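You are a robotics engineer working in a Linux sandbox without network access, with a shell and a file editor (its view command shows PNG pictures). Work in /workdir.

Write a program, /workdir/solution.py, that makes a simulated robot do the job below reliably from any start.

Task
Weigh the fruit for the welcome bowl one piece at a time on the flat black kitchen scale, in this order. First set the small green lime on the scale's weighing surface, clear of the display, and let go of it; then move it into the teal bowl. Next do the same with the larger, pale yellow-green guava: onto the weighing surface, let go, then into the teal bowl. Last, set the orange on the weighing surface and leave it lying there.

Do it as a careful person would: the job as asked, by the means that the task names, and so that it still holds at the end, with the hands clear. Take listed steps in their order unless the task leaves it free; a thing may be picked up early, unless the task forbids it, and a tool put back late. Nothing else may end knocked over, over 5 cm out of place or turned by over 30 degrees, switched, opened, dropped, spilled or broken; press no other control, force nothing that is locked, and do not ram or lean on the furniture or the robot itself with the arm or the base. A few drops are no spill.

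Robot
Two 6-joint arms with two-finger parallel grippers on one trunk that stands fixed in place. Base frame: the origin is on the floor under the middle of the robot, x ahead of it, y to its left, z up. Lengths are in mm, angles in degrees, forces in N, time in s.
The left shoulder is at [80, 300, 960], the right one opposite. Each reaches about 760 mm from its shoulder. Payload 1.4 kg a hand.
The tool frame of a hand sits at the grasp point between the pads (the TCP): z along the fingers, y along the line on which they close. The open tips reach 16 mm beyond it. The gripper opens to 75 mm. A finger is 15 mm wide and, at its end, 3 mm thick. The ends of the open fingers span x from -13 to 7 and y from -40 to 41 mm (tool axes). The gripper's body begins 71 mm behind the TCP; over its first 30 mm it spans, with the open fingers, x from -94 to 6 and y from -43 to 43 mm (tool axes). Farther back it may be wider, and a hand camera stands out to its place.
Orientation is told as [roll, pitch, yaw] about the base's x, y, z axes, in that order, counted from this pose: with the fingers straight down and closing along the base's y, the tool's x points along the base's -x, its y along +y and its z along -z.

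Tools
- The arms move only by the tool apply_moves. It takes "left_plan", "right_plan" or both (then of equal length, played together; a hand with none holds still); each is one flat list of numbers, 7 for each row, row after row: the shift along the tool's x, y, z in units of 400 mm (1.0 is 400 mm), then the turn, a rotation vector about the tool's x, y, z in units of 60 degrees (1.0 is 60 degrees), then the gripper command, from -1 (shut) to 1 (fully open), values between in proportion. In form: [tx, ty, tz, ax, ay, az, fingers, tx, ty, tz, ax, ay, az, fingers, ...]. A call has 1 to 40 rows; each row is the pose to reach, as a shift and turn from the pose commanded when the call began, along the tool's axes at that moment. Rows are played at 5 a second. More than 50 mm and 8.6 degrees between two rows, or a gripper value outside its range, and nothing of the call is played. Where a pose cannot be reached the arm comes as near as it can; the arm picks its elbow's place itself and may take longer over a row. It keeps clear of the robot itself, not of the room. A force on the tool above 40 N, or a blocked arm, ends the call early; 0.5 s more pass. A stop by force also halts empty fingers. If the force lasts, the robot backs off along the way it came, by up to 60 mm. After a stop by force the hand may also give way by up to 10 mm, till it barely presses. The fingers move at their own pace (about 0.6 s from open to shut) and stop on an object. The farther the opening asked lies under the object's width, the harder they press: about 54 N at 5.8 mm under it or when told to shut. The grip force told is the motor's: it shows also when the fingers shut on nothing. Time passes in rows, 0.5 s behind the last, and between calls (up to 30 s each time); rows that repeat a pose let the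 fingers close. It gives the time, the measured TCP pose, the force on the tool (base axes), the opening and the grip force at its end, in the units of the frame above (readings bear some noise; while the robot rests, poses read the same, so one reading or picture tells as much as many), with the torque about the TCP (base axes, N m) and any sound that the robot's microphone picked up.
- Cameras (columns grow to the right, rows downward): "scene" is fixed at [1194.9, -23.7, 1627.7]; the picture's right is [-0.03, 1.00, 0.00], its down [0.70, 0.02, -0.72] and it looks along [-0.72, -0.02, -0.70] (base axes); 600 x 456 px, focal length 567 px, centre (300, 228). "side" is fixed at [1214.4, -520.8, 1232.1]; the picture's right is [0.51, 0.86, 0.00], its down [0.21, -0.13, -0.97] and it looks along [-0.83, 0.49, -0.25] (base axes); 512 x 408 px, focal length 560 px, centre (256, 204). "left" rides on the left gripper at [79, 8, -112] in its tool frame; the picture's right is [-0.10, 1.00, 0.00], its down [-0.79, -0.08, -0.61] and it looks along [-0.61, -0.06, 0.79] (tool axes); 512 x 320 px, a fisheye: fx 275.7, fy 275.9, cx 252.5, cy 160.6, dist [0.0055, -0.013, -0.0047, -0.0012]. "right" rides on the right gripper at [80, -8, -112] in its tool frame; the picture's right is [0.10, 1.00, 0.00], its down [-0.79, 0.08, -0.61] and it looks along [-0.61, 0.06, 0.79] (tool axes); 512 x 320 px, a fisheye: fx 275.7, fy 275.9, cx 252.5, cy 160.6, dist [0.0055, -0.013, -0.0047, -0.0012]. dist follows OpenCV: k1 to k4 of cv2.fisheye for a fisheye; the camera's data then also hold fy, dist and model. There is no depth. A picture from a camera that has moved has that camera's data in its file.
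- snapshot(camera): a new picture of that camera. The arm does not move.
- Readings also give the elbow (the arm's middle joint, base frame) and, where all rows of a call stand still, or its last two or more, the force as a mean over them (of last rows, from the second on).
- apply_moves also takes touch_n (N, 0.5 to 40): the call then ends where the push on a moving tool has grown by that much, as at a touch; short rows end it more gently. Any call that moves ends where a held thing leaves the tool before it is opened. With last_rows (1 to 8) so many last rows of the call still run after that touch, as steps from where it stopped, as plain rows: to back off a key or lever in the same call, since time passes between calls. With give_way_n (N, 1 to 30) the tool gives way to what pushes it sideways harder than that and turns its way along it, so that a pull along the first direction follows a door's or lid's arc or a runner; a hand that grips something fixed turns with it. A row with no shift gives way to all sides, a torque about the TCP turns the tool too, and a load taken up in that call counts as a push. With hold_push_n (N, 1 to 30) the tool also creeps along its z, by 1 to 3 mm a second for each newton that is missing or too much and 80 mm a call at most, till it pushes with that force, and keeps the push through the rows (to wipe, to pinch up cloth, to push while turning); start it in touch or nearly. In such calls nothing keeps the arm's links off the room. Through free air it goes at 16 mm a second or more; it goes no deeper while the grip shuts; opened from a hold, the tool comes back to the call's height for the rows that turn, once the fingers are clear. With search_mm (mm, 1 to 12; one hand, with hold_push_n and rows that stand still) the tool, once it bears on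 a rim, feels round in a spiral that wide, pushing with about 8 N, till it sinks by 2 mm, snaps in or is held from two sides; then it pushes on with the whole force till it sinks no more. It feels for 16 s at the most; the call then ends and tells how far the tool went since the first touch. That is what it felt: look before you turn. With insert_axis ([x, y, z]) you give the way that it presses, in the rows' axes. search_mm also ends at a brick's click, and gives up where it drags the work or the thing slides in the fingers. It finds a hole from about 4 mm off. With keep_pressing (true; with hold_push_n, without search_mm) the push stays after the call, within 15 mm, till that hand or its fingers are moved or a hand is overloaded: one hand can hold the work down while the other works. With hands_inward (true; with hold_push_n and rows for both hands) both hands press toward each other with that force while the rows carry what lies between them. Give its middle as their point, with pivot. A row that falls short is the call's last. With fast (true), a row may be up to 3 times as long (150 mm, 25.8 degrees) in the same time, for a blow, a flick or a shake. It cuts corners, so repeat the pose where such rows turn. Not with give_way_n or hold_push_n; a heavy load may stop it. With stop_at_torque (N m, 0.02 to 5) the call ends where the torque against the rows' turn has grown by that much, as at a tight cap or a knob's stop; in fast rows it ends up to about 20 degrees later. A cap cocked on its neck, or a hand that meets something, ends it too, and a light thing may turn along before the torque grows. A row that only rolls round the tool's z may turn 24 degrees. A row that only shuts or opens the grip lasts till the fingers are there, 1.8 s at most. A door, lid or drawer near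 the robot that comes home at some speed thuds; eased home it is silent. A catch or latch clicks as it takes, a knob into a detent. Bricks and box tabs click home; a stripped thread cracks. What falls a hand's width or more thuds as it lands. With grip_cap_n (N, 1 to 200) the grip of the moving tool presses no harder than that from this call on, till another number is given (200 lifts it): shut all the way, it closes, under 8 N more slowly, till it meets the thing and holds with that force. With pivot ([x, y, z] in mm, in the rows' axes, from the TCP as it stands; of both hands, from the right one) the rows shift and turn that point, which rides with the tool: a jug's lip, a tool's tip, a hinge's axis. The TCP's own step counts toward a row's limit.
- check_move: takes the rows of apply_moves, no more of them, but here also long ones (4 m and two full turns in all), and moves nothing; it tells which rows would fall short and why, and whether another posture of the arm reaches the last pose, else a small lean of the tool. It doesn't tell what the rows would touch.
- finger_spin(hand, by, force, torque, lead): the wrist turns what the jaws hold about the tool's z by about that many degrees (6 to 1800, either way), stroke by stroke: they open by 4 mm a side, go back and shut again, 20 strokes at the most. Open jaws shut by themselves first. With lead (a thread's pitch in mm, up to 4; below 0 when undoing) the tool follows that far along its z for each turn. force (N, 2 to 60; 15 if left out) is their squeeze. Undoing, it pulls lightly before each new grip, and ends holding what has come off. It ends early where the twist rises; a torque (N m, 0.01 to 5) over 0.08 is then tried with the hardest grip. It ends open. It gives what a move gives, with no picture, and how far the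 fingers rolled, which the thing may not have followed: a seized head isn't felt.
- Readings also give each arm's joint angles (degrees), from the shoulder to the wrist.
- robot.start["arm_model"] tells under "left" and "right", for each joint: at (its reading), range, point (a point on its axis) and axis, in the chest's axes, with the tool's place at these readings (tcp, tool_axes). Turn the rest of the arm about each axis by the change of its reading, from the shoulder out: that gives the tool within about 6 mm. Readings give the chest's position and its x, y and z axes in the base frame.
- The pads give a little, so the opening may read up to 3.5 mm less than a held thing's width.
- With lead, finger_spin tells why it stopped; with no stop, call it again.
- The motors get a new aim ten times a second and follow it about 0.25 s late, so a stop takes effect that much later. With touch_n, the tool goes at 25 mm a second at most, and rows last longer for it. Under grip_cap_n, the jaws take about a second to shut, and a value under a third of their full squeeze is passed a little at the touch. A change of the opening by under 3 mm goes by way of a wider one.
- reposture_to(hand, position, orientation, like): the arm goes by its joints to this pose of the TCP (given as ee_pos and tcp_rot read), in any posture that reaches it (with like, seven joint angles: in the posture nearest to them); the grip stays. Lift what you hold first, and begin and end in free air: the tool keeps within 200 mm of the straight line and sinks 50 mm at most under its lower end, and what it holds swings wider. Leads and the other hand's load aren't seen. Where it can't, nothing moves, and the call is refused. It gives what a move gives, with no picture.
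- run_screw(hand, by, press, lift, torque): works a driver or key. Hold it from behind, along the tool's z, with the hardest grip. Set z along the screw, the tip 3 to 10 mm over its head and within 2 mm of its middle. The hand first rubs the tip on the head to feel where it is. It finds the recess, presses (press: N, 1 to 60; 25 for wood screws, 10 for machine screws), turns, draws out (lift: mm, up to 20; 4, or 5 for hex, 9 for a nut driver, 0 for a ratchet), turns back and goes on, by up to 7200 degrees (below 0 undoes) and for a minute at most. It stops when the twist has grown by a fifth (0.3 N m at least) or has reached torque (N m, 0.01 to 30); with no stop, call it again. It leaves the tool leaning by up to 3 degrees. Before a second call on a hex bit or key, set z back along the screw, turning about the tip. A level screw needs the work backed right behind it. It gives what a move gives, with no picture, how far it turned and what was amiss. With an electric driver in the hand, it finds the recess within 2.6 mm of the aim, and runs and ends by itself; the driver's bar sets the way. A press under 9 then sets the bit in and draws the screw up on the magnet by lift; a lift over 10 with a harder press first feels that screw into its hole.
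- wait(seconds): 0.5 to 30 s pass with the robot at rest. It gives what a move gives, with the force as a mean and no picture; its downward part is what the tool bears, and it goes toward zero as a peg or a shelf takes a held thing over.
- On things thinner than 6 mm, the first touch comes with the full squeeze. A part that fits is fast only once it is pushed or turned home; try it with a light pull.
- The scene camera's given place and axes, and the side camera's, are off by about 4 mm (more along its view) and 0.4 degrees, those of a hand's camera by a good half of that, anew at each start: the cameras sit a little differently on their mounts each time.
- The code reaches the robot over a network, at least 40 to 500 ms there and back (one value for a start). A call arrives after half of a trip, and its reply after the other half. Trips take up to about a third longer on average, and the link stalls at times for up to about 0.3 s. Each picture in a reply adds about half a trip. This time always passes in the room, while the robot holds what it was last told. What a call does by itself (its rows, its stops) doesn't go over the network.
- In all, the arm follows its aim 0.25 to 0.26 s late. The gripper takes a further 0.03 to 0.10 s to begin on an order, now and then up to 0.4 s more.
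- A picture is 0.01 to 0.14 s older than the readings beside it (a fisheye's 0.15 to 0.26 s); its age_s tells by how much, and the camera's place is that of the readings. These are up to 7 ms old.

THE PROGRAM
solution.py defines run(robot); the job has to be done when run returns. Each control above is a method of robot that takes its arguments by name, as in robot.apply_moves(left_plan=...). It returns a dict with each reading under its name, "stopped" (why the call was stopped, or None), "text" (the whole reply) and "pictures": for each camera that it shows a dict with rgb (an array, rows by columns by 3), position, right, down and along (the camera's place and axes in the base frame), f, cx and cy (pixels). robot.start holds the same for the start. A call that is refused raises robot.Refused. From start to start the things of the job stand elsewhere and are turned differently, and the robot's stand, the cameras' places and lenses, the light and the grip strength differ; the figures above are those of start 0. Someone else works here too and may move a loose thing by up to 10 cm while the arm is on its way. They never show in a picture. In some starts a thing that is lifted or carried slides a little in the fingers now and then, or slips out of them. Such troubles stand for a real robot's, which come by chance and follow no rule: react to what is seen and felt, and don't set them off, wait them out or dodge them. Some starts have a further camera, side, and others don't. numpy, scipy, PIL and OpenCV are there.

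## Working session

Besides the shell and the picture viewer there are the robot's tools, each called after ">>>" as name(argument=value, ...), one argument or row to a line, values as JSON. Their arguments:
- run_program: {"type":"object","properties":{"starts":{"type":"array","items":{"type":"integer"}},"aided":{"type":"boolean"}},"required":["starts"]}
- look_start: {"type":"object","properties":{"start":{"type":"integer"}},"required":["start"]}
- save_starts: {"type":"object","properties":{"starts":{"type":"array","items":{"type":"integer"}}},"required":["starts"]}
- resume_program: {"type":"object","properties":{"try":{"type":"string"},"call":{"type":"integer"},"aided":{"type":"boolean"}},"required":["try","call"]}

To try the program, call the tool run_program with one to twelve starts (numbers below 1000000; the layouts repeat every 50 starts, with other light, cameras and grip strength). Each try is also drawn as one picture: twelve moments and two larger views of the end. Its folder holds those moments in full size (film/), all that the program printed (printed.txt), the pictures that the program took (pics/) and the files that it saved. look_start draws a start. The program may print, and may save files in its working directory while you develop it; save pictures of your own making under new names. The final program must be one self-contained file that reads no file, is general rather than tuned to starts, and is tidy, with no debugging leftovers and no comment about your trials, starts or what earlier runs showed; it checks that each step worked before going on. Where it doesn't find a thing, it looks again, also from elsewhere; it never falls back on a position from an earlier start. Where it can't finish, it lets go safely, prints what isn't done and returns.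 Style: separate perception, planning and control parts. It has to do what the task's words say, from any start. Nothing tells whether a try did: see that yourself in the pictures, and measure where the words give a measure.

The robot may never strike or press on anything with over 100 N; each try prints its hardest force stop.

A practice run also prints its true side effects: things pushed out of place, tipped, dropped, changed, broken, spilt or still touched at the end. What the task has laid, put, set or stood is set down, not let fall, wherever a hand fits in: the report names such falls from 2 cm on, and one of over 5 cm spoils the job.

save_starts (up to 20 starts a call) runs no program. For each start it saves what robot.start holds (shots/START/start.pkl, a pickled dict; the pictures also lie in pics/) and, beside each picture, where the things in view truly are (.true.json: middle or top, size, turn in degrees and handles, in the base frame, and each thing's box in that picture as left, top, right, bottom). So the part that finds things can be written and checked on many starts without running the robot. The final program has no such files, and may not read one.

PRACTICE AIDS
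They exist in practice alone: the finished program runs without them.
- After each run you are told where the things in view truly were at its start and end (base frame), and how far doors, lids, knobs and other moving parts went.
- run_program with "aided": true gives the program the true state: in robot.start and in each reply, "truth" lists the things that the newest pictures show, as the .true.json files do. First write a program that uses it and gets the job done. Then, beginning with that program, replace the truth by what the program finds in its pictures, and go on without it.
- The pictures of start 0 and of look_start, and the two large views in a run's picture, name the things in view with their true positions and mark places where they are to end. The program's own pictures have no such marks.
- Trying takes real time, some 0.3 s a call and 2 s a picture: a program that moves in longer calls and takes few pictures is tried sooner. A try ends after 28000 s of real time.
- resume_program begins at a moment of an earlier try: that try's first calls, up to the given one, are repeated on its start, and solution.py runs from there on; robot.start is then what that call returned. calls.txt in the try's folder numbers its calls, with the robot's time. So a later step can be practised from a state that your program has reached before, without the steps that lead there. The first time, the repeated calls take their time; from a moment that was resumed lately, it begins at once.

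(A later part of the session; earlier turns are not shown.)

```bash
cd /workdir && ls && wc -l parts/*.py debug_tail.py && cat build.sh && cat parts/p0_head.py parts/p1_geom.py
```

```text
build.sh
calib.pkl
calib.py
calib2.py
calib3.py
colstat.py
data.py
debug_tail.py
jfit.py
kin_explore.py
lg.sh
lib0.py
lib1.py
load.py
parts
pics
posefit.pkl
posefit.py
runs
shots
solution.py
start0
t_bind.py
t_close.py
t_dbg.py
t_dbg2.py
t_fing.py
t_fixed.py
t_hand.py
t_maps.py
t_plan.py
tools_sheet.py
view
viz.py
vs.py
   66 parts/p0_head.py
  176 parts/p1_geom.py
  288 parts/p2_view.py
  334 parts/p3_belief.py
  240 parts/p4_plan.py
  351 parts/p5_control.py
   66 debug_tail.py
 1521 total
#!/bin/bash
# build.sh [final]
cd /workdir
python - "$@" <<'P'
import glob,sys
s='\n\n'.join(open(f).read().rstrip('\n')+'\n' for f in sorted(glob.glob('parts/p*.py')))
if sys.argv[1:]!=['final']: s+=open('debug_tail.py').read()
for extra in sys.argv[1:]:
    if extra.endswith('.py'): s+=open(extra).read()
compile(s,'solution.py','exec');open('solution.py','w').write(s);print(len(s.split('\n')),'lines')
P
"""Weigh the lime and the guava and put them into the bowl, then leave the orange on the scale.

Perception fits the outlines of the things to the pictures and feeds one filter, which holds the
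places of the things together with the errors of the cameras and of the arms' joints.
Planning searches hand poses and paths that are within reach and clear of everything known.
Control plays them on the soft arms, corrects them by eye and checks every step.

Lengths are in mm and angles in radians, in the base frame, unless a name says otherwise.
"""
from dataclasses import dataclass, replace

import cv2
import numpy as np
from scipy.ndimage import map_coordinates
from scipy.spatial.transform import Rotation

DEG = np.pi / 180
UP = np.array([0.0, 0.0, 1.0])
SIDES = ("left", "right")

# The workplace and the sizes of the things in it.
COUNTER_Z = 875.0
COUNTER_FRONT = 380.0
WORK_X = (COUNTER_FRONT, 980.0)
WORK_Y = (-560.0, 560.0)
SCALE_HALF = np.array([85.0, 110.0])     # the scale's own y points to the end with the display
SCALE_HEIGHT = 18.0
PAN_CENTRE = np.array([0.0, -18.0])
PAN_HALF = np.array([73.0, 70.0])
DISPLAY_CENTRE = np.array([0.0, 86.0])
DISPLAY_HALF = np.array([29.0, 12.5])
BOWL_RIM = np.array([105.0, 100.0])
BOWL_HEIGHT = 62.0
BOWL_PROFILE = np.array([[0, 5], [38, 5.5], [52, 8], [64, 13], [80, 25], [92, 43], [100, 62.0]])
BOWL_OUTSIDE = np.array([[105, 62], [97, 41], [84, 21], [66, 8], [45, 0], [0, 0.0]])
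BOTTLE_RADIUS = 19.0
BOTTLE_HEIGHT = 110.0
CAP_RADIUS = 15.0                        # the bottle is found by its pink cap, taken as a ball
CAP_HEIGHT = 99.0


@dataclass(frozen=True)
class Fruit:
    radius: float        # across
    squash: float        # upright radius as a share of that
    height: float        # of its middle over what it lies on
    roundness: float     # how far its outline may be from that shape
    hues: tuple
    saturation: float    # the least
    squeeze: float       # N: holds it without bruising it


FRUITS = {"lime": Fruit(21.6, 0.91, 18.5, 1.6, (61, 92), 0.5, 7.0),
          "guava": Fruit(29.1, 1.0, 28.7, 0.5, (39, 63), 0.46, 6.0),
          "orange": Fruit(35.6, 0.97, 34.5, 0.4, (24, 43), 0.7, 10.0)}
FULL_OPENING = 75.0


class Setback(Exception):
    """Something went otherwise than planned; the step is begun anew."""


class Unfinished(Exception):
    """A step that can't be done."""


# ======================================================================================
# Geometry of the robot and the things
# ======================================================================================

def unit(v):
    return v / np.linalg.norm(v, axis=-1, keepdims=True)


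def turn(axis, angle):
    """Rotation matrices about the x, y or z axis (0, 1, 2) for any array of angles."""
    angle = np.asarray(angle, float)
    i, j = (axis + 1) % 3, (axis + 2) % 3
    out = np.zeros(angle.shape + (3, 3))
    out[..., axis, axis] = 1
    out[..., i, i] = out[..., j, j] = np.cos(angle)
    out[..., j, i] = np.sin(angle)
    out[..., i, j] = -np.sin(angle)
    return out


def ramp(x, zero, one):
    return np.clip((x - zero) / (one - zero), 0, 1)


def ease(t):
    return t * t * (3 - 2 * t)


def spin(vector):
    return Rotation.from_rotvec(vector).as_matrix()


def angle_between(axes, other):
    return np.arccos(np.clip(((axes * other).sum((-1, -2)) - 1) / 2, -1, 1))


def act(axes, vector):
    return (axes @ np.asarray(vector, float)[..., None])[..., 0]


FINGERS_DOWN = turn(1, np.pi)


def hand_axes(heading, tilt, roll):
    """Tool axes with the fingers leaning by tilt from straight down toward the heading."""
    return turn(2, heading) @ turn(1, np.pi - tilt) @ turn(2, roll)


def read_pose(reply, side):
    axes = Rotation.from_euler("xyz", reply[side + "_tcp_rot"], degrees=True).as_matrix() @ FINGERS_DOWN
    return np.array(reply[side + "_ee_pos"], float), axes


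class Kinematics:
    """One arm. Joint vectors are (swing, shoulder, elbow, pitch, yaw, roll), alike for both arms."""

    def __init__(self, start, side):
        model = start["arm_model"][side]
        used = [0, 1, 3, 4, 5, 6]
        points = np.array(model["point"])[used] + start["chest position"]
        tool_axes = np.array(model["tool_axes"]).T
        mirror = -1 if side == "left" else 1
        self.side = side
        self.signs = np.array([mirror, 1, 1, 1, mirror, mirror])
        self.zero = np.array([0, 0, 0, 0, 90, 0])
        limits = (np.array(model["range"])[used].T - self.zero) * self.signs * DEG
        self.low, self.high = limits.min(0), limits.max(0)
        at = self.from_reading(model["at"])
        upper, fore = (turn(2, -at[0]) @ (points[k + 1] - points[k]) for k in (1, 2))
        yaw_axis = np.array(model["axis"][5])
        wrist = points[4] + yaw_axis * ((points[5] - points[4]) @ yaw_axis)
        self.base = np.array([points[0, 0], points[0, 1], points[1, 2]])
        self.offset = np.linalg.norm(points[1] - self.base)
        self.lengths = np.linalg.norm([upper, fore, wrist - points[3]], axis=1)
        self.straight = at[1] + at[2] - np.arctan2(fore[0], fore[2])
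        self.tool = tool_axes.T @ (np.array(model["tcp"]) + start["chest position"] - wrist)

    def from_reading(self, angles):
        return (np.array(angles, float)[[0, 1, 3, 4, 5, 6]] - self.zero) * self.signs * DEG

    def read(self, reply):
        """The motors' joint vector, refined by the finer reading of the TCP."""
        q = self.from_reading(reply[self.side + "_joint angles"])
        tcp = self.pose(q)[0]
        slopes = self.jacobian(q, tcp)[:3]
        return q + slopes.T @ np.linalg.solve(slopes @ slopes.T + 1e4 * np.eye(3), reply[self.side + "_ee_pos"] - tcp)

    def chain(self, q):
        """Shoulder, elbow, pitch joint, wrist and TCP, with the axes of the wrist link and the tool."""
        plane = turn(2, q[..., 0])
        link = plane @ turn(1, q[..., 1] + q[..., 2] + q[..., 3])
        axes = link @ turn(0, q[..., 4]) @ turn(2, q[..., 5])
        shoulder = self.base + self.offset * plane[..., 0]
        elbow = shoulder + self.lengths[0] * (plane @ turn(1, q[..., 1]))[..., 2]
        pitch = elbow + self.lengths[1] * (plane @ turn(1, q[..., 1] + q[..., 2] - self.straight))[..., 2]
        wrist = pitch + self.lengths[2] * link[..., 2]
        return (shoulder, elbow, pitch, wrist, wrist + act(axes, self.tool)), link, axes

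    def pose(self, q):
        points, _, axes = self.chain(q)
        return points[-1], axes

    def jacobian(self, q, point):
        """Shift of a point on the hand and turn of the hand for each joint, 6 x 6."""
        (shoulder, elbow, pitch, wrist, _), link, axes = self.chain(q)
        joint_axes = np.array([UP, link[:, 1], link[:, 1], link[:, 1], link[:, 0], axes[:, 2]])
        pivots = np.array([self.base, shoulder, elbow, pitch, wrist, wrist])
        return np.vstack([np.cross(joint_axes, point - pivots).T, joint_axes.T])

    def solve(self, position, axes):
        """Joint vectors with the elbow up; the arm is stretched toward a pose that is out of reach."""
        wrist = position - act(axes, self.tool) - self.base
        swing = np.arctan2(wrist[..., 1], wrist[..., 0])
        local = turn(2, -swing) @ axes
        slope = np.arctan2(local[..., 0, 2], local[..., 2, 2]) % (2 * np.pi)
        yaw = -np.arcsin(np.clip(local[..., 1, 2], -1, 1))
        roll = np.arctan2(local[..., 1, 0], local[..., 1, 1])
        upper, fore, link = self.lengths
        out = np.hypot(wrist[..., 0], wrist[..., 1]) - self.offset - link * np.sin(slope)
        high = wrist[..., 2] - link * np.cos(slope)
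        bend = np.arccos(np.clip((out ** 2 + high ** 2 - upper ** 2 - fore ** 2) / (2 * upper * fore), -1, 1))
        shoulder = np.arctan2(out, high) - np.arctan2(fore * np.sin(bend), upper + fore * np.cos(bend))
        elbow = bend + self.straight
        return np.stack([swing, shoulder, elbow, slope - shoulder - elbow, yaw, roll], -1)

    def azimuth(self, point):
        return np.arctan2(point[..., 1] - self.base[1], point[..., 0] - self.base[0])

    def radius(self, point):
        return np.hypot(point[..., 0] - self.base[0], point[..., 1] - self.base[1])

    def balls(self, q, opening):
        """Balls that cover the hand, its camera and the arm: centres, radii and which are fingers."""
        (shoulder, elbow, pitch, wrist, tcp), link, axes = self.chain(q)
        hand, fingers = hand_balls(self.side, opening)
        centres = tcp[..., None, :] + hand[:, :3] @ np.swapaxes(axes, -1, -2)
        arm = [wrist - 70 * link[..., 0], pitch]
        arm += [a + (b - a) * t for a, b in ((pitch, elbow), (elbow, shoulder)) for t in (0.2, 0.4, 0.6, 0.8, 1.0)]
        radii = np.r_[hand[:, 3], 44, np.full(len(arm) - 1, 40.0)]
        return np.concatenate([centres, np.stack(arm, -2)], -2), radii, np.arange(len(radii)) < fingers


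def hand_balls(side, opening):
    """Rows of x, y, z and radius in the tool frame, the fingers' first, and the count of those."""
    finger = np.array([[4, 1.5, 13, 3], [-7, 1.5, 13, 3], [4, 2, 0, 3], [-18, 2, 2, 3], [4, 4, -14, 4],
                       [-28, 4, -12, 4], [4, 6, -28, 6], [-18, 6, -28, 6], [-38, 6, -30, 6], [3, 9, -44, 9],
                       [-22, 9, -44, 9], [-48, 9, -46, 9]], float)
    root = np.array([[x, 10, -60, 11] for x in (2, -25, -52, -78)], float)
    sided = [(part + [0, opening / 2, 0, 0]) * [1, sign, 1, 1] for part in (finger, root) for sign in (1, -1)]
    body = [[x, y, -86, 17] for x in (-8, -44, -80) for y in (-30, 0, 30)]
    body += [[3, y, -69, 9] for y in (-24, -8, 8, 24)] + [[-44, 0, z, 32] for z in (-115, -145, -175, -205)]
    lean = 1 if side == "left" else -1
    camera = [[x, lean * (x + 44) / 14, -124, 8] for x in (-4, 10, 24, 38, 52, 66)] + [[88, 9 * lean, -123, 19]]
    return np.vstack(sided + [body, camera]), 2 * len(finger)




def bowl_distances():
    """Distance from the bowl's wall for each mm of height (rows) and radius (columns)."""
    free = np.ones((300, 300), np.uint8)
    cv2.fillPoly(free, [np.vstack([BOWL_PROFILE, BOWL_OUTSIDE]).round().astype(np.int32)], 0)
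    return cv2.distanceTransform(free, cv2.DIST_L2, cv2.DIST_MASK_PRECISE)


BOWL_DISTANCES = bowl_distances()


def distance_to(name, points):
    """Distance from the bowl, the bottle or a fruit, for points counted from its origin."""
    across, over = np.hypot(points[..., 0], points[..., 1]), points[..., 2]
    if name == "bowl":
        return BOWL_DISTANCES[tuple(np.clip(v + 0.5, 0, 299).astype(int) for v in (over, across))]
    if name == "bottle":
        return np.hypot(np.maximum(across - BOTTLE_RADIUS, 0), np.maximum(over - BOTTLE_HEIGHT, 0))
    return np.hypot(across, over) - FRUITS[name].radius
```

```bash
cd /workdir && cat parts/p2_view.py
```

```text
# ======================================================================================
# Perception: pictures and outlines
# ======================================================================================

class View:
    """A picture with its lens, the camera's pose and how much each pixel is like each thing."""

    COUNTER_COLOUR = np.array([0.72, 0.536, 0.374])

    def __init__(self, name, picture):
        self.name = name
        self.raw = picture["rgb"].astype(np.float32) / 255
        self.size = np.array(self.raw.shape[1::-1])
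        self.f = float(picture["f"])
        self.focal = np.array([self.f, picture.get("fy", self.f)])
        self.centre = np.array([picture["cx"], picture["cy"]]) - 0.5
        self.dist = picture["dist"] if picture.get("model") == "fisheye" else None
        self.position = np.array(picture["position"], float)
        self.axes = Rotation.from_matrix(np.array([picture[k] for k in ("right", "down", "along")]).T).as_matrix()
        self.given = self.position, self.axes
        self.hidden = np.zeros(self.raw.shape[:2], np.uint8)
        self.screens = {}    # places of things that may stand before others

    def stretch(self, angle):
        return 1 + sum(k * angle ** (2 * i + 2) for i, k in enumerate(self.dist))

    def project(self, points):
        local = (points - self.position) @ self.axes
        if self.dist is None:
            flat = local[..., :2] / np.maximum(local[..., 2:], 1e-6)
        else:
            across = np.linalg.norm(local[..., :2], axis=-1, keepdims=True) + 1e-9
            angle = np.arctan2(across, local[..., 2:])
            flat = local[..., :2] / across * angle * self.stretch(np.minimum(angle, 1.3))
        return self.centre + self.focal * flat

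    def rays(self, pixels):
        flat = (np.asarray(pixels, float) - self.centre) / self.focal
        bent = np.linalg.norm(flat, axis=-1, keepdims=True) + 1e-9
        angle = np.arctan(bent)
        for _ in range(0 if self.dist is None else 8):
            angle = bent / self.stretch(angle)
        return np.concatenate([flat / bent * np.sin(angle), np.cos(angle)], -1) @ self.axes.T

    def sample(self, image, pixels):
        return map_coordinates(image, np.moveaxis(pixels, -1, 0)[::-1], order=1, mode="nearest")

    def shows(self, pixels):
        inside = ((pixels > 2) & (pixels < self.size - 3)).all(-1)
        return inside & (self.sample(self.hidden, pixels) == 0)

    def screened(self, points, kind):
        """Which points of a thing lie behind other things."""
        toward = self.position - points
        distance = np.linalg.norm(toward, axis=-1, keepdims=True)
        lines = points + np.minimum(np.arange(14, 300, 3.0)[:, None, None], distance - 30) / distance * toward
        behind = np.full(len(points), False)
        for name, place in self.screens.items():
            if name != kind:
                behind |= distance_to(name, lines - place).min(0) < 2
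        return behind

    def hide(self, centres, radii, slack):
        """Mark the pixels that these balls may cover."""
        for centre, radius in zip(centres, radii):
            if (centre - self.position) @ self.axes[:, 2] > 1.5 * radius:
                pixels = self.project(ball_outline(centre, self.position, radius + slack, 16))
                cv2.fillConvexPoly(self.hidden, np.clip(pixels, -2000, 2000).astype(np.int32), 1)

    def balance(self, gains):
        """Even out colour cast and exposure by the counter, and grade the pixels. Gives the gains."""
        grid = np.array([[x, y, COUNTER_Z] for x in range(420, 900, 12) for y in range(-450, 450, 12)])
        pixels = self.project(grid)
        pixels = pixels[self.shows(pixels) & (unit(grid - self.position)[:, 2] < -0.35)].astype(int)
        wood = self.raw[pixels[:, 1], pixels[:, 0]]
        red, green, blue = (wood * gains).T
        wood = wood[(red > 1.1 * green) & (green > 0.2) & (blue > 0.42 * green)]
        if len(wood) > 60:
            unclipped = wood[wood[:, 0] <= max(0.98, np.percentile(wood[:, 0], 10))]
            gains = self.COUNTER_COLOUR / (np.median(unclipped / unclipped[:, 1:2], 0) * np.median(wood[:, 1]))
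        self.rgb = self.raw * np.float32(gains)
        if gains[0] < 0.85 * gains[1]:
            clipped = self.raw[..., 0] > 0.97
            self.rgb[..., 0] = np.maximum(self.rgb[..., 0], clipped * self.rgb[..., 1] / 0.76)
        self.rgb = cv2.GaussianBlur(self.rgb, (0, 0), 0.7)
        hue, sat, val = cv2.split(cv2.cvtColor(self.rgb, cv2.COLOR_RGB2HSV))
        hue = (hue + 60) % 360 - 60
        lit = ramp(val, 0.1, 0.18)
        dark = ramp(val, 0.48, 0.3) * ramp(sat, 0.75, 0.62)
        self.like = {
            "orange": ramp(sat, 0.56, 0.72) * ramp(hue, 18, 24) * ramp(hue, 48, 43) * ramp(val, 0.2, 0.35),
            "guava": ramp(sat, 0.3, 0.45) * ramp(hue, 33, 41) * ramp(hue, 70, 64) * ramp(val, 0.2, 0.3),
            "lime": ramp(sat, 0.35, 0.52) * ramp(hue, 42, 58) * ramp(hue, 105, 92) * lit,
            "bowl": ramp(sat, 0.06, 0.14) * ramp(sat, 0.62, 0.5) * ramp(hue, 45, 80) * ramp(hue, 200, 185) * lit,
            "scale": dark * ramp(hue, 75, 55),
            "display": ramp(val, 0.28, 0.48),
            "bottle": ramp(hue, 21, 13) * ramp(hue, -30, -20) * ramp(sat, 0.15, 0.28) * ramp(sat, 0.76, 0.66)
            * ramp(val, 0.35, 0.48),
            "fingers": np.maximum(ramp(val, 0.5, 0.3), ramp(sat, 0.4, 0.25) * ramp(val, 0.85, 0.7)),
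        }
        self.hue, self.sat, self.val = hue, sat, val
        rays = self.rays(np.stack(np.meshgrid(*(np.arange(1, n, 4) for n in self.size)), -1))
        ahead = self.position[0] + rays[..., 0] * (COUNTER_Z - self.position[2]) / np.minimum(rays[..., 2], -0.01)
        self.before_counter = cv2.resize(np.float32(ahead < COUNTER_FRONT + 10), tuple(self.size)) > 0.5
        return gains


def ball_outline(centre, eye, radius, count):
    """Points where lines from the eye touch a ball, counter-clockwise as the eye sees them."""
    distance = np.linalg.norm(eye - centre)
    to_eye = (eye - centre) / distance
    a = unit(np.cross([0.1, 0.2, 1.0], to_eye))
    angle = np.linspace(0, 2 * np.pi, count, endpoint=False)[:, None]
    lift = min(radius / distance, 0.95)
    circle = a * np.cos(angle) + np.cross(to_eye, a) * np.sin(angle)
    return centre + radius * (lift * to_eye + np.sqrt(1 - lift ** 2) * circle)


def along_polygon(corners, count):
    closed = np.vstack([corners, corners[:1]])
    run = np.r_[0, np.cumsum(np.linalg.norm(np.diff(closed, axis=0), axis=1))]
    steps = (np.arange(count) + 0.5) / count * run[-1]
    return np.stack([np.interp(steps, run, column) for column in closed.T], -1)


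def rounded_box(half, corner, count):
    arcs = [(half - corner) * signs + corner * np.array([np.cos(a), np.sin(a)])
            for k, signs in enumerate([(1, 1), (-1, 1), (-1, -1), (1, -1)])
            for a in (k + np.linspace(0, 1, 6)) * np.pi / 2]
    return along_polygon(np.array(arcs), count)


@dataclass
class Outline:
    """Edge points of a thing in its own frame, with the thing on their left as the eye sees them."""
    like: str
    points: np.ndarray
    tangents: np.ndarray
    tolerance: np.ndarray    # how far each may be from the true edge


def loop(like, points, tolerance):
    return Outline(like, points, np.roll(points, -1, 0) - np.roll(points, 1, 0), np.zeros(len(points)) + tolerance)


# Stretches of an open finger's outline as the hand's camera sees it, in the tool frame.
FINGER_EDGES = np.array([[[7.7, 40.3, 8.8], [8.5, 43.6, -13.2]], [[8.8, 45.4, -19.2], [11.3, 56.3, -52.2]],
                         [[-8.5, 37.15, 9.8], [-26.5, 37.55, -12.2]], [[-28.5, 37.7, -14.2], [-38.5, 38, -28.2]]])


def outlines(kind, eye):
    if kind in FRUITS:
        fruit = FRUITS[kind]
        squash = np.array([1, 1, fruit.squash])
        points = ball_outline(np.zeros(3), eye / squash, fruit.radius, 48) * squash
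        level = points[:, 2] / fruit.radius
        glare_or_shade = 1.5 * ramp(level, 0.25, 0.6) + 2.5 * ramp(level, -0.6, -0.9)
        return [loop(kind, points, np.hypot(fruit.roundness, glare_or_shade))]
    if kind == "bottle":
        return [loop(kind, ball_outline(UP * CAP_HEIGHT, eye, CAP_RADIUS, 24), 2.0)]
    if kind == "bowl":
        angle = np.linspace(0, 2 * np.pi, 72, endpoint=False)
        rim = np.c_[BOWL_RIM.mean() * np.cos(angle), BOWL_RIM.mean() * np.sin(angle), np.full(72, BOWL_HEIGHT - 0.5)]
        far = ((rim - eye) * rim)[:, :2].sum(1) > 0
        return [loop(kind, rim, np.where(far, 1.8, 9.0))]
    if kind == "scale":
        top = loop(kind, np.c_[rounded_box(SCALE_HALF - 0.5, 16, 80), np.full(80, SCALE_HEIGHT)], 0.7)
        near = ((eye - top.points) * np.cross(top.tangents, UP)).sum(1) > 0
        top.points[near, 2], top.tolerance[near] = SCALE_HEIGHT / 3, 4.0
        display = np.c_[rounded_box(DISPLAY_HALF, 0.5, 20) + DISPLAY_CENTRE, np.full(20, SCALE_HEIGHT)]
        return [top, loop("display", display, 1.5)]
    steps = np.linspace(0, 1, 8)[:, None, None]
    points = (FINGER_EDGES[:, 0] * (1 - steps) + FINGER_EDGES[:, 1] * steps).reshape(-1, 3)
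    tangents = np.tile((FINGER_EDGES[:, 1] - FINGER_EDGES[:, 0]) * [[1], [1], [-1], [-1]], (8, 1)) * -1
    return [Outline(kind, np.vstack([points, points * [1, -1, 1]]), np.vstack([tangents, tangents * [-1, 1, -1]]),
                    np.full(2 * len(points), 0.3))]


@dataclass
class Sighting:
    """A thing as one picture shows it: planes through the camera that touch its outline."""
    kind: str
    origin: np.ndarray       # where the outline alone puts it
    axes: np.ndarray
    points: np.ndarray       # in the thing's frame
    normals: np.ndarray      # in the camera's frame
    sigma: np.ndarray
    support: float           # share of the whole outline that was found
    agreement: float         # share of its visible part that was found


def find_edges(view, outline, origin, axes, reach):
    """Search across an outline for where the thing's colour ends."""
    to_points = origin + outline.points @ axes.T - view.position
    rays = unit(to_points)
    normals = unit(np.cross(rays, outline.tangents @ axes.T))
    steps = np.arange(-2 * reach - 6, 2 * reach + 7) / 2
    pixels = view.project(view.position + rays[:, None] + normals[:, None] * steps[:, None] / view.f)
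    like = view.sample(view.like[outline.like], pixels)
    drop = (like[:, :-12] + like[:, 3:-9] - like[:, 9:-3] - like[:, 12:]) / 2
    colour = np.stack([view.sample(view.rgb[..., k], pixels) for k in range(3)], -1)
    contrast = np.linalg.norm(colour[:, 7:-5] - colour[:, 5:-7], axis=-1)
    score = np.maximum(drop, 0) * contrast / (1 + (steps[6:-6] / reach) ** 2)
    rows, best = np.arange(len(rays)), score[:, 1:-1].argmax(1) + 1
    before, peak, after = (contrast[rows, best + k] for k in (-1, 0, 1))
    fine = np.clip((after - before) / np.maximum(2 * (2 * peak - before - after), 1e-4), -1.5, 1.5)
    offset = (steps[6:-6][best] + fine / 2) / view.f
    visible, found = np.full(len(rays), True), (drop[rows, best] > 0.3) & (peak > 0.012)
    if outline.like != "fingers":
        visible = view.shows(pixels[:, len(steps) // 2]) & ~view.screened(view.position + to_points, outline.like)
        found &= visible & view.shows(pixels[rows, best + 6])
    sigma = np.hypot(0.5 / view.f, outline.tolerance / np.linalg.norm(to_points, axis=1))
    return outline.points, unit(normals - offset[:, None] * rays), sigma, visible, found


def fit_outline(view, kind, origin, axes, reach, height_slack):
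    """Slide a thing's outline onto its edges in the picture, from a rough pose. None if they aren't there."""
    tilt = 0.04 if kind in ("scale", "bowl") else 1e-4
    stiffness = 1 / np.array([60, 60, height_slack, tilt, tilt, 0.2 if kind == "scale" else 1e-4]) ** 2
    moved = np.zeros(6)
    for span in (reach, reach, (reach + 3) // 2, 4, 3):
        parts = [find_edges(view, outline, origin, axes, span)
                 for outline in outlines(kind, (view.position - origin) @ axes)]
        points, normals, sigma, visible, found = (np.concatenate(column) for column in zip(*parts))
        if found.sum() < 8:
            return None
        arms = points @ axes.T
        distance = np.linalg.norm(origin + arms - view.position, axis=1)
        miss = (normals * (origin + arms - view.position)).sum(1) / distance
        slopes = np.c_[normals, np.cross(arms, normals)] / distance[:, None]
        step = np.zeros(6)
        for scale in np.geomspace(span, 1.5, 5):
            left = (miss + slopes @ step) / sigma
            weights = found / sigma ** 2 / (1 + (left / scale) ** 2) ** 2
            step = -np.linalg.solve(slopes.T * weights @ slopes + np.diag(stiffness),
                                    slopes.T * weights @ miss + stiffness * moved)
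        moved += step
        origin, axes = origin + step[:3], spin(step[3:]) @ axes
    good = found & (np.abs(miss + slopes @ step) < 2.2 * sigma)
    if good.sum() < 8:
        return None
    return Sighting(kind, origin, axes, points[good], normals[good] @ view.axes, sigma[good], good.mean(),
                    good.sum() / visible.sum())


def colour_blobs(view, kind):
    """Direction and angular radius of the largest patches of a thing's colour."""
    mask = ((view.like[kind] > 0.5) & (view.hidden == 0) & ~view.before_counter).astype(np.uint8)
    mask = cv2.morphologyEx(mask, cv2.MORPH_OPEN, np.ones((3, 3), np.uint8))
    contours = cv2.findContours(mask, cv2.RETR_EXTERNAL, cv2.CHAIN_APPROX_NONE)[0]
    contours = [c for c in sorted(contours, key=cv2.contourArea, reverse=True)[:25] if cv2.contourArea(c) > 15]
    for contour in contours:
        patch = cv2.drawContours(np.zeros_like(mask), [contour], 0, 1, -1)
        _, depth, _, deepest = cv2.minMaxLoc(cv2.distanceTransform(patch, cv2.DIST_L2, 5))
        hull = cv2.convexHull(contour)
        shapes = [along_polygon(hull[:, 0].astype(float), 32)]
        if cv2.contourArea(hull) > 4.2 * depth ** 2:
            shapes.append(deepest + rounded_box(np.full(2, depth), depth, 32))
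        for rays in map(view.rays, shapes):
            middle = unit(rays.mean(0))
            yield middle, np.percentile(np.arccos(np.clip(rays @ middle, -1, 1)), 70) + 0.5 / view.f


def search_flat(view, kind):
    """Rough places and headings of the scale or the bowl, from a top view of the plane of its top."""
    cell = 5.0
    x, y = np.meshgrid(np.arange(WORK_X[0] - 20, WORK_X[1], cell), np.arange(*WORK_Y, cell), indexing="ij")
    height = COUNTER_Z + (SCALE_HEIGHT if kind == "scale" else BOWL_HEIGHT)
    if view.position[2] < height + 25:
        return []
    pixels = view.project(np.stack([x, y, np.full_like(x, height)], -1))
    top = np.float32((2 * view.sample(view.like[kind], pixels) - 1) * (view.shows(pixels) & (x > COUNTER_FRONT)))
    offsets = np.stack(np.meshgrid(*[np.arange(-32, 33) * cell] * 2, indexing="ij"), -1)
    found = []
    for heading in np.arange(0, 360, 10) * DEG if kind == "scale" else [0.0]:
        local = offsets @ turn(2, heading)[:2, :2]
        if kind == "scale":
            outside = (np.abs(local) - SCALE_HALF).max(-1)
            display = (np.abs(local - DISPLAY_CENTRE) <= DISPLAY_HALF).all(-1)
        else:
            outside, display = np.linalg.norm(local, axis=-1) - BOWL_RIM.mean(), False
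        kernel = np.float32(np.where(display, -3.0, (outside < 0) - 1.0 * ((outside > 0) & (outside < 25))))
        score = cv2.filter2D(top, -1, kernel / np.abs(kernel).sum(), borderType=cv2.BORDER_CONSTANT)
        at = np.unravel_index(score.argmax(), score.shape)
        found.append((score[at], np.array([x[at], y[at], COUNTER_Z]), heading))
    return [(place, heading) for score, place, heading in sorted(found, key=lambda c: -c[0])[:3] if score > 0.25]
```

```bash
cd /workdir && cat parts/p3_belief.py
```

```text
# ======================================================================================
# Perception: what is known of the things, the cameras and the arms
# ======================================================================================

THINGS = ("scale", "bowl", "bottle", *FRUITS)


class Belief:
    """A Kalman filter over the places of the things and the errors of cameras and joints."""

    JOINT_ERROR = np.array([1.2, 3.0, 4.5, 4.0, 3.0, 3.0]) * DEG
    JOINT_FLEX = np.array([0.7, 0.7, 0.7]) * DEG
    JOINT_PLAY = np.array([0.2, 0.3, 0.4, 0.4, 0.3, 0.3]) * DEG
    SIZE_DOUBT = 0.9         # of a fruit's radius as a picture shows it
    MOVED_AT_MOST = 170.0    # a known thing isn't sought farther than this from its place
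    SURPRISE = 16.0          # chi squared from which a thing counts as moved
    SOLID_SUPPORT = 0.45     # the share of its outline that must show for that

    def __init__(self, start):
        self.arms = {side: Kinematics(start, side) for side in SIDES}
        spreads = {name: [4.0] * 3 + [0.4 * DEG] * 3 for name in ("scene", "side")}
        spreads.update({name: [300.0, 300.0, 0.3, 1.0] for name in THINGS})
        self.mounts, self.joints, self.openings = {}, {}, {}
        for side in SIDES:
            spreads[side] = np.r_[self.JOINT_ERROR, self.JOINT_FLEX, self.JOINT_PLAY]
            spreads[side + " mount"] = [2.5] * 3 + [0.25 * DEG] * 3
            tcp, axes = read_pose(start, side)
            view = View(side, start["pictures"][side])
            self.mounts[side] = (view.position - tcp) @ axes, axes.T @ view.axes
            self.joints[side] = self.arms[side].read(start)
            self.openings[side] = start[side + "_grip_width"]
        ends = np.cumsum([len(s) for s in spreads.values()])
        self.slots = {name: np.arange(end - len(s), end) for (name, s), end in zip(spreads.items(), ends)}
        self.mean = np.zeros(ends[-1])
        self.cov = np.diag(np.concatenate(list(spreads.values())) ** 2)
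        self.known = set()
        self.gains = {}
        self.finger_sightings = dict.fromkeys(SIDES, 0)
        for side in SIDES:
            self.expect_true_fingertips(side)

    # ---- the arms

    def expect_true_fingertips(self, side):
        """The joints' errors largely cancel at the fingertips in everyday postures."""
        slots = self.slots[side][:6]
        for posture in ([0, 10, 110, 60, 0, 0], [0, 30, 75, 50, 0, 0]):
            q = np.array(posture) * DEG
            slopes = np.zeros((3, len(self.mean)))
            slopes[:, slots] = self.arms[side].jacobian(q, self.arms[side].pose(q)[0])[:3] / 9.0
            self.mean, self.cov, _ = self.condition(self.mean, self.cov, slopes, np.zeros(3))

    def joint_error(self, side, q, mean=None):
        """What the true joint angles have beyond the motors' readings q."""
        values = (self.mean if mean is None else mean)[self.slots[side]]
        slopes = np.sin(np.cumsum(q[..., 1:4], -1) - [0, self.arms[side].straight, 0])
        loads = slopes @ np.array([[0.55, 0, 0], [0.35, 0.75, 0], [0.1, 0.25, 1.0]])
        error = values[:6] + values[9:] + np.zeros_like(q)
        error[..., 1:4] += values[6:9] * (loads - 0.5)
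        return error

    def true_joints(self, side, q=None):
        q = self.joints[side] if q is None else q
        return q + self.joint_error(side, q)

    def motor_joints(self, side, q):
        return q - self.joint_error(side, q - self.joint_error(side, q))

    def tool_pose(self, side):
        return self.arms[side].pose(self.true_joints(side))

    def note_reading(self, reply):
        for side in SIDES:
            q = self.arms[side].read(reply)
            kept = np.exp(-np.abs(q - self.joints[side]).max() / (10 * DEG))
            play = self.slots[side][9:]
            self.mean[play] *= kept
            self.cov[play, :] *= kept
            self.cov[:, play] *= kept
            self.cov[play, play] += (1 - kept ** 2) * self.JOINT_PLAY ** 2
            self.joints[side], self.openings[side] = q, reply[side + "_grip_width"]

    def seen_tool(self, view, mean):
        """The true pose of the hand that took a picture."""
        side, arm = view.name, self.arms[view.name]
        axes = view.given[1] @ self.mounts[side][1].T
        tcp = view.given[0] - axes @ self.mounts[side][0]
        q = self.joints[side]
        (read, true), (read_axes, true_axes) = arm.pose(np.stack([q, q + self.joint_error(side, q, mean)]))
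        correction = true_axes @ read_axes.T
        return true + correction @ (tcp - read), correction @ axes

    def frames(self, view, mean):
        """Origin and axes of the camera and of everything that it may show."""
        frames = {name: (mean[self.slots[name][:3]], turn(2, mean[self.slots[name][3]])) for name in THINGS}
        if view.name in SIDES:
            tcp, axes = frames["fingers"] = self.seen_tool(view, mean)
            error, (place, mount) = mean[self.slots[view.name + " mount"]], self.mounts[view.name]
            frames["camera"] = tcp + axes @ (place + error[:3]), axes @ spin(error[3:]) @ mount
        else:
            error = mean[self.slots[view.name]]
            frames["camera"] = view.given[0] + error[:3], spin(error[3:]) @ view.given[1]
        return frames

    # ---- the things

    def place(self, name):
        return self.mean[self.slots[name][:3]].copy()

    def heading(self, name):
        return self.mean[self.slots[name][3]]

    def on_scale(self, point):
        """A point's x and y in the scale's frame."""
        return ((point - self.place("scale")) @ turn(2, self.heading("scale")))[..., :2]

    def carrier(self, point):
        """What a fruit at this point lies on."""
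        if "bowl" in self.known and np.linalg.norm((point - self.place("bowl"))[:2]) < BOWL_RIM.min() - 18:
            return "bowl"
        if "scale" in self.known and (np.abs(self.on_scale(point)) < SCALE_HALF).all():
            return "scale"
        return "counter"

    def rest_height(self, name, point):
        """Height of a thing's origin when it rests at this point, and how well that is known."""
        if name not in FRUITS:
            return COUNTER_Z, 0.3
        fruit, carrier = FRUITS[name], self.carrier(point)
        if carrier == "bowl":
            gaps = np.linspace(-0.95, 0.95, 39) * fruit.radius
            spans = np.abs(np.linalg.norm((point - self.place("bowl"))[:2]) + gaps)
            over = np.sqrt(fruit.radius ** 2 - gaps ** 2) * fruit.height / fruit.radius
            return COUNTER_Z + (np.interp(spans, *BOWL_PROFILE.T) + over).max(), 4.0
        return COUNTER_Z + fruit.height + (SCALE_HEIGHT if carrier == "scale" else 0), fruit.roundness + 0.2

    def reset(self, mean, cov, name, origin, heading, spread):
        """Begin anew with a thing, at rest near this place."""
        slots = self.slots[name]
        height, height_spread = self.rest_height(name, origin)
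        mean[slots] = [origin[0], origin[1], height, heading]
        cov[slots, :] = cov[:, slots] = 0
        cov[slots, slots] = np.array([spread, spread, height_spread, 0.3]) ** 2

    def expect(self, name, origin, spread):
        self.reset(self.mean, self.cov, name, origin, self.heading(name), spread)
        self.known.add(name)

    def loosen(self, name, spread):
        slots = self.slots[name][:2]
        self.cov[slots, slots] += spread ** 2

    # ---- learning from a picture

    @staticmethod
    def condition(mean, cov, slopes, misses):
        """The Kalman update for misses of unit noise, and how surprising they were."""
        spread = slopes @ cov @ slopes.T + np.eye(len(misses))
        gain = np.linalg.solve(spread, slopes @ cov).T
        cov = cov - gain @ slopes @ cov
        return mean - gain @ misses, (cov + cov.T) / 2, misses @ np.linalg.solve(spread, misses)

    def misses(self, view, sightings, mean):
        frames = self.frames(view, mean)
        position, camera = frames["camera"]
        out = []
        for s in sightings:
            origin, axes = frames[s.kind]
            rays = unit(origin + s.points @ axes.T - position) @ camera
            independent = min(1.0, (20 if s.kind == "scale" else 10) * np.sqrt(s.support) / len(rays))
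            weights = np.sqrt(independent) / s.sigma
            miss = (rays * s.normals).sum(1) * weights
            if s.kind in FRUITS:
                by_size = weights * self.SIZE_DOUBT / np.linalg.norm(s.origin - view.position)
                miss -= unit(by_size) * (unit(by_size) @ miss) * (1 - 1 / np.sqrt(1 + by_size @ by_size))
            out.append(miss)
        return np.concatenate(out)

    def trial(self, view, sightings, shifted):
        """The filter after these sightings if the shifted things have moved, and its surprise."""
        prior, cov = self.mean.copy(), self.cov.copy()
        for s in sightings:
            if s.kind in shifted:
                self.reset(prior, cov, s.kind, s.origin, np.arctan2(s.axes[1, 0], s.axes[0, 0]), 150.0)
        blocks = [view.name, view.name + " mount"] + [s.kind for s in sightings]
        slots = np.concatenate([self.slots[name] for name in blocks if name in self.slots])
        mean = prior
        for _ in range(2):
            misses = self.misses(view, sightings, mean)
            slopes = np.zeros((len(misses), len(mean)))
            for k in slots:
                nudged = mean.copy()
                nudged[k] += 1e-5
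                slopes[:, k] = (self.misses(view, sightings, nudged) - misses) / 1e-5
            mean, new_cov, surprise = self.condition(prior, cov, slopes, misses + slopes @ (prior - mean))
        return mean, new_cov, surprise

    def open_view(self, name, picture):
        view = View(name, picture)
        view.position, view.axes = self.frames(view, self.mean)["camera"]
        if name in SIDES:
            tcp, axes = self.seen_tool(view, self.mean)
            for shape in hand_silhouettes(self.openings[name]):
                pixels = view.project(tcp + along_polygon(shape, 200) @ axes.T)
                cv2.fillPoly(view.hidden, [pixels.round().astype(np.int32)], 1)
            view.hidden = cv2.dilate(view.hidden, np.ones((7, 7), np.uint8))
        for side in SIDES:
            if side != name:
                view.hide(*self.arms[side].balls(self.true_joints(side), self.openings[side])[:2], slack=8)
        self.gains[name] = view.balance(self.gains.get(name, np.ones(3)))
        return view

    def guesses(self, view, name):
        """Rough poses at which a picture may show a thing, with how far to search in pixels."""
        if name in ("scale", "bowl"):
            return [(place, turn(2, heading), 10) for place, heading in search_flat(view, name)]
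        radius, lift = (FRUITS[name].radius, 0) if name in FRUITS else (CAP_RADIUS, CAP_HEIGHT)
        guesses = []
        for ray, size in colour_blobs(view, name):
            by_size = radius / np.sin(size)
            height = COUNTER_Z + (radius + 8 if name in FRUITS else lift)
            by_height = (height - view.position[2]) / ray[2] if ray[2] < -0.2 else np.inf
            distances = [by_height] if 0.8 < by_size / by_height < 2.0 else []
            if abs(view.position[2] + by_size * ray[2] - height) < 25 and view.name in SIDES:
                distances.append(by_size)
            for distance in distances:
                centre = view.position + distance * ray
                if WORK_X[0] < centre[0] < WORK_X[1] and WORK_Y[0] < centre[1] < WORK_Y[1]:
                    reach = int(np.clip(0.5 * radius / distance * view.f, 4, 16))
                    guesses.append((centre - lift * UP, np.eye(3), reach))
        return guesses[:8]

    @staticmethod
    def convincing(view, s):
        """How sure a sighting is, from its outline and from the colour inside it."""
        if s.kind == "bottle":
            shoulder = view.project(ball_outline(s.origin + UP * 68, view.position, 9.0, 16))
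            white = (view.sample(view.sat, shoulder) < 0.36) & (view.sample(view.val, shoulder) > 0.5)
            return s.support * s.agreement * (white.mean() > 0.4)
        if s.kind not in FRUITS:
            return s.support * s.agreement
        fruit = FRUITS[s.kind]
        middle = s.origin + UP * fruit.radius * 0.2
        points = np.vstack([ball_outline(middle, view.position, fruit.radius * k, 16) for k in (0.25, 0.5, 0.7)])
        pixels = view.project(points)
        pixels = pixels[view.shows(pixels) & ~view.screened(points, s.kind)]
        if len(pixels) < 10:
            return 0.0
        hue, sat = np.median(view.sample(view.hue, pixels)), np.percentile(view.sample(view.sat, pixels), 70)
        return s.support * s.agreement * (fruit.hues[0] < hue < fruit.hues[1] and sat > fruit.saturation)

    def sight(self, view, name, expected):
        """The best sighting of a thing in a picture, or None. It is sought first at the expected pose."""
        slack = 8.0 if view.name in SIDES else 3.0
        found = []
        if expected is not None:
            s = fit_outline(view, name, *expected, 8, slack)
            if s is not None and self.convincing(view, s) > 0.16:
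                found.append((self.convincing(view, s) + 0.25, s))
        lookalikes = name == "bottle" and name in self.known and view.name in SIDES
        if not lookalikes and (not found or found[0][1].agreement < 0.75):
            needed = 0.3 if name in FRUITS or name not in self.known else 0.45
            for origin, axes, reach in self.guesses(view, name):
                s = fit_outline(view, name, origin, axes, reach, slack)
                if s is not None and self.convincing(view, s) > needed:
                    if name not in self.known or np.linalg.norm(s.origin - self.place(name)) < self.MOVED_AT_MOST:
                        found.append((self.convincing(view, s), s))
        for _, s in sorted(found, key=lambda pair: -pair[0]):
            if self.trial(view, [s], {name})[2] < 30:
                return s
        return None

    def explain(self, view, sightings):
        """The filter after these sightings and those that it took in. As few things as will do are taken
        to have moved, and only on good evidence."""
        seen = {s.kind for s in sightings} & set(THINGS)
        shifted = seen - self.known
        best = self.trial(view, sightings, shifted)
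        floor = self.trial(view, sightings, seen)[2]
        while best[2] > floor + self.SURPRISE:
            options = {name: self.trial(view, sightings, shifted | {name}) for name in seen - shifted}
            name = min(options, key=lambda name: options[name][2])
            if options[name][2] > best[2] - self.SURPRISE:
                break
            if any(s.kind == name and s.support < self.SOLID_SUPPORT for s in sightings):
                rest = [s for s in sightings if s.kind != name]
                return self.explain(view, rest) if rest else (self.mean, self.cov, [])
            best = options[name]
            shifted.add(name)
        return best[0], best[1], sightings

    def learn(self, view, names):
        """Take in a picture. Gives the sightings by name."""
        fingers = []
        if view.name in SIDES and self.openings[view.name] > 74 and self.finger_sightings[view.name] < 3:
            s = fit_outline(view, "fingers", *self.seen_tool(view, self.mean), 10, 60.0)
            if s is not None and s.support > 0.6:
                self.finger_sightings[view.name] += 1
                fingers.append(s)
        mean, cov, seen = self.mean, self.cov, {}
        for _ in range(2):
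            frames, placed = self.frames(view, mean), (self.known | set(seen)) & set(names)
            view.screens = {name: frames[name][0] for name in placed - {"scale"}}
            sightings = [self.sight(view, name, frames[name] if name in placed else None) for name in names]
            sightings = [s for s in sightings if s is not None] + fingers
            if not sightings:
                return {}
            mean, cov, sightings = self.explain(view, sightings)
            seen = {s.kind: s for s in sightings if s.kind in THINGS}
            before = view.position, view.axes
            view.position, view.axes = self.frames(view, mean)["camera"]
            if np.linalg.norm(view.position - before[0]) < 4 and np.abs(view.axes - before[1]).max() < 0.7 * DEG:
                break
        riders = {name: self.carrier(self.place(name)) for name in self.known & set(FRUITS) & set(names) - set(seen)}
        before, self.mean, self.cov = self.mean, mean, cov
        for name, carrier in riders.items():
            if carrier in seen:
                shift = self.place(carrier) - before[self.slots[carrier][:3]]
                if np.linalg.norm(shift) > 15:
                    self.expect(name, before[self.slots[name][:3]] + shift, 15.0)
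        self.known |= set(seen)
        return seen


def hand_silhouettes(opening):
    """Polygons in the tool frame that cover the hand in its own camera's picture."""
    finger = np.array([[7, 0, 16], [7, 3, 16], [7, 6.5, -13], [10, 20, -53], [13, 21, -68], [-80, 21, -68],
                       [-80, 0, -68], [-44, 0, -31], [-29, 0, -9], [-7, 0, 17]], float) + [0, opening / 2, 0]
    body = np.array([[14, 62, -68], [14, -62, -68], [-10, -62, -125], [-10, 62, -125]], float)
    inner = finger[[0, 9, 8, 7, 6, 4]]
    face = np.vstack([finger[:5], [[14, opening / 2, -68]]])
    return [part * [1, sign, 1] for part in (inner, face) for sign in (1, -1)] + [body]
```

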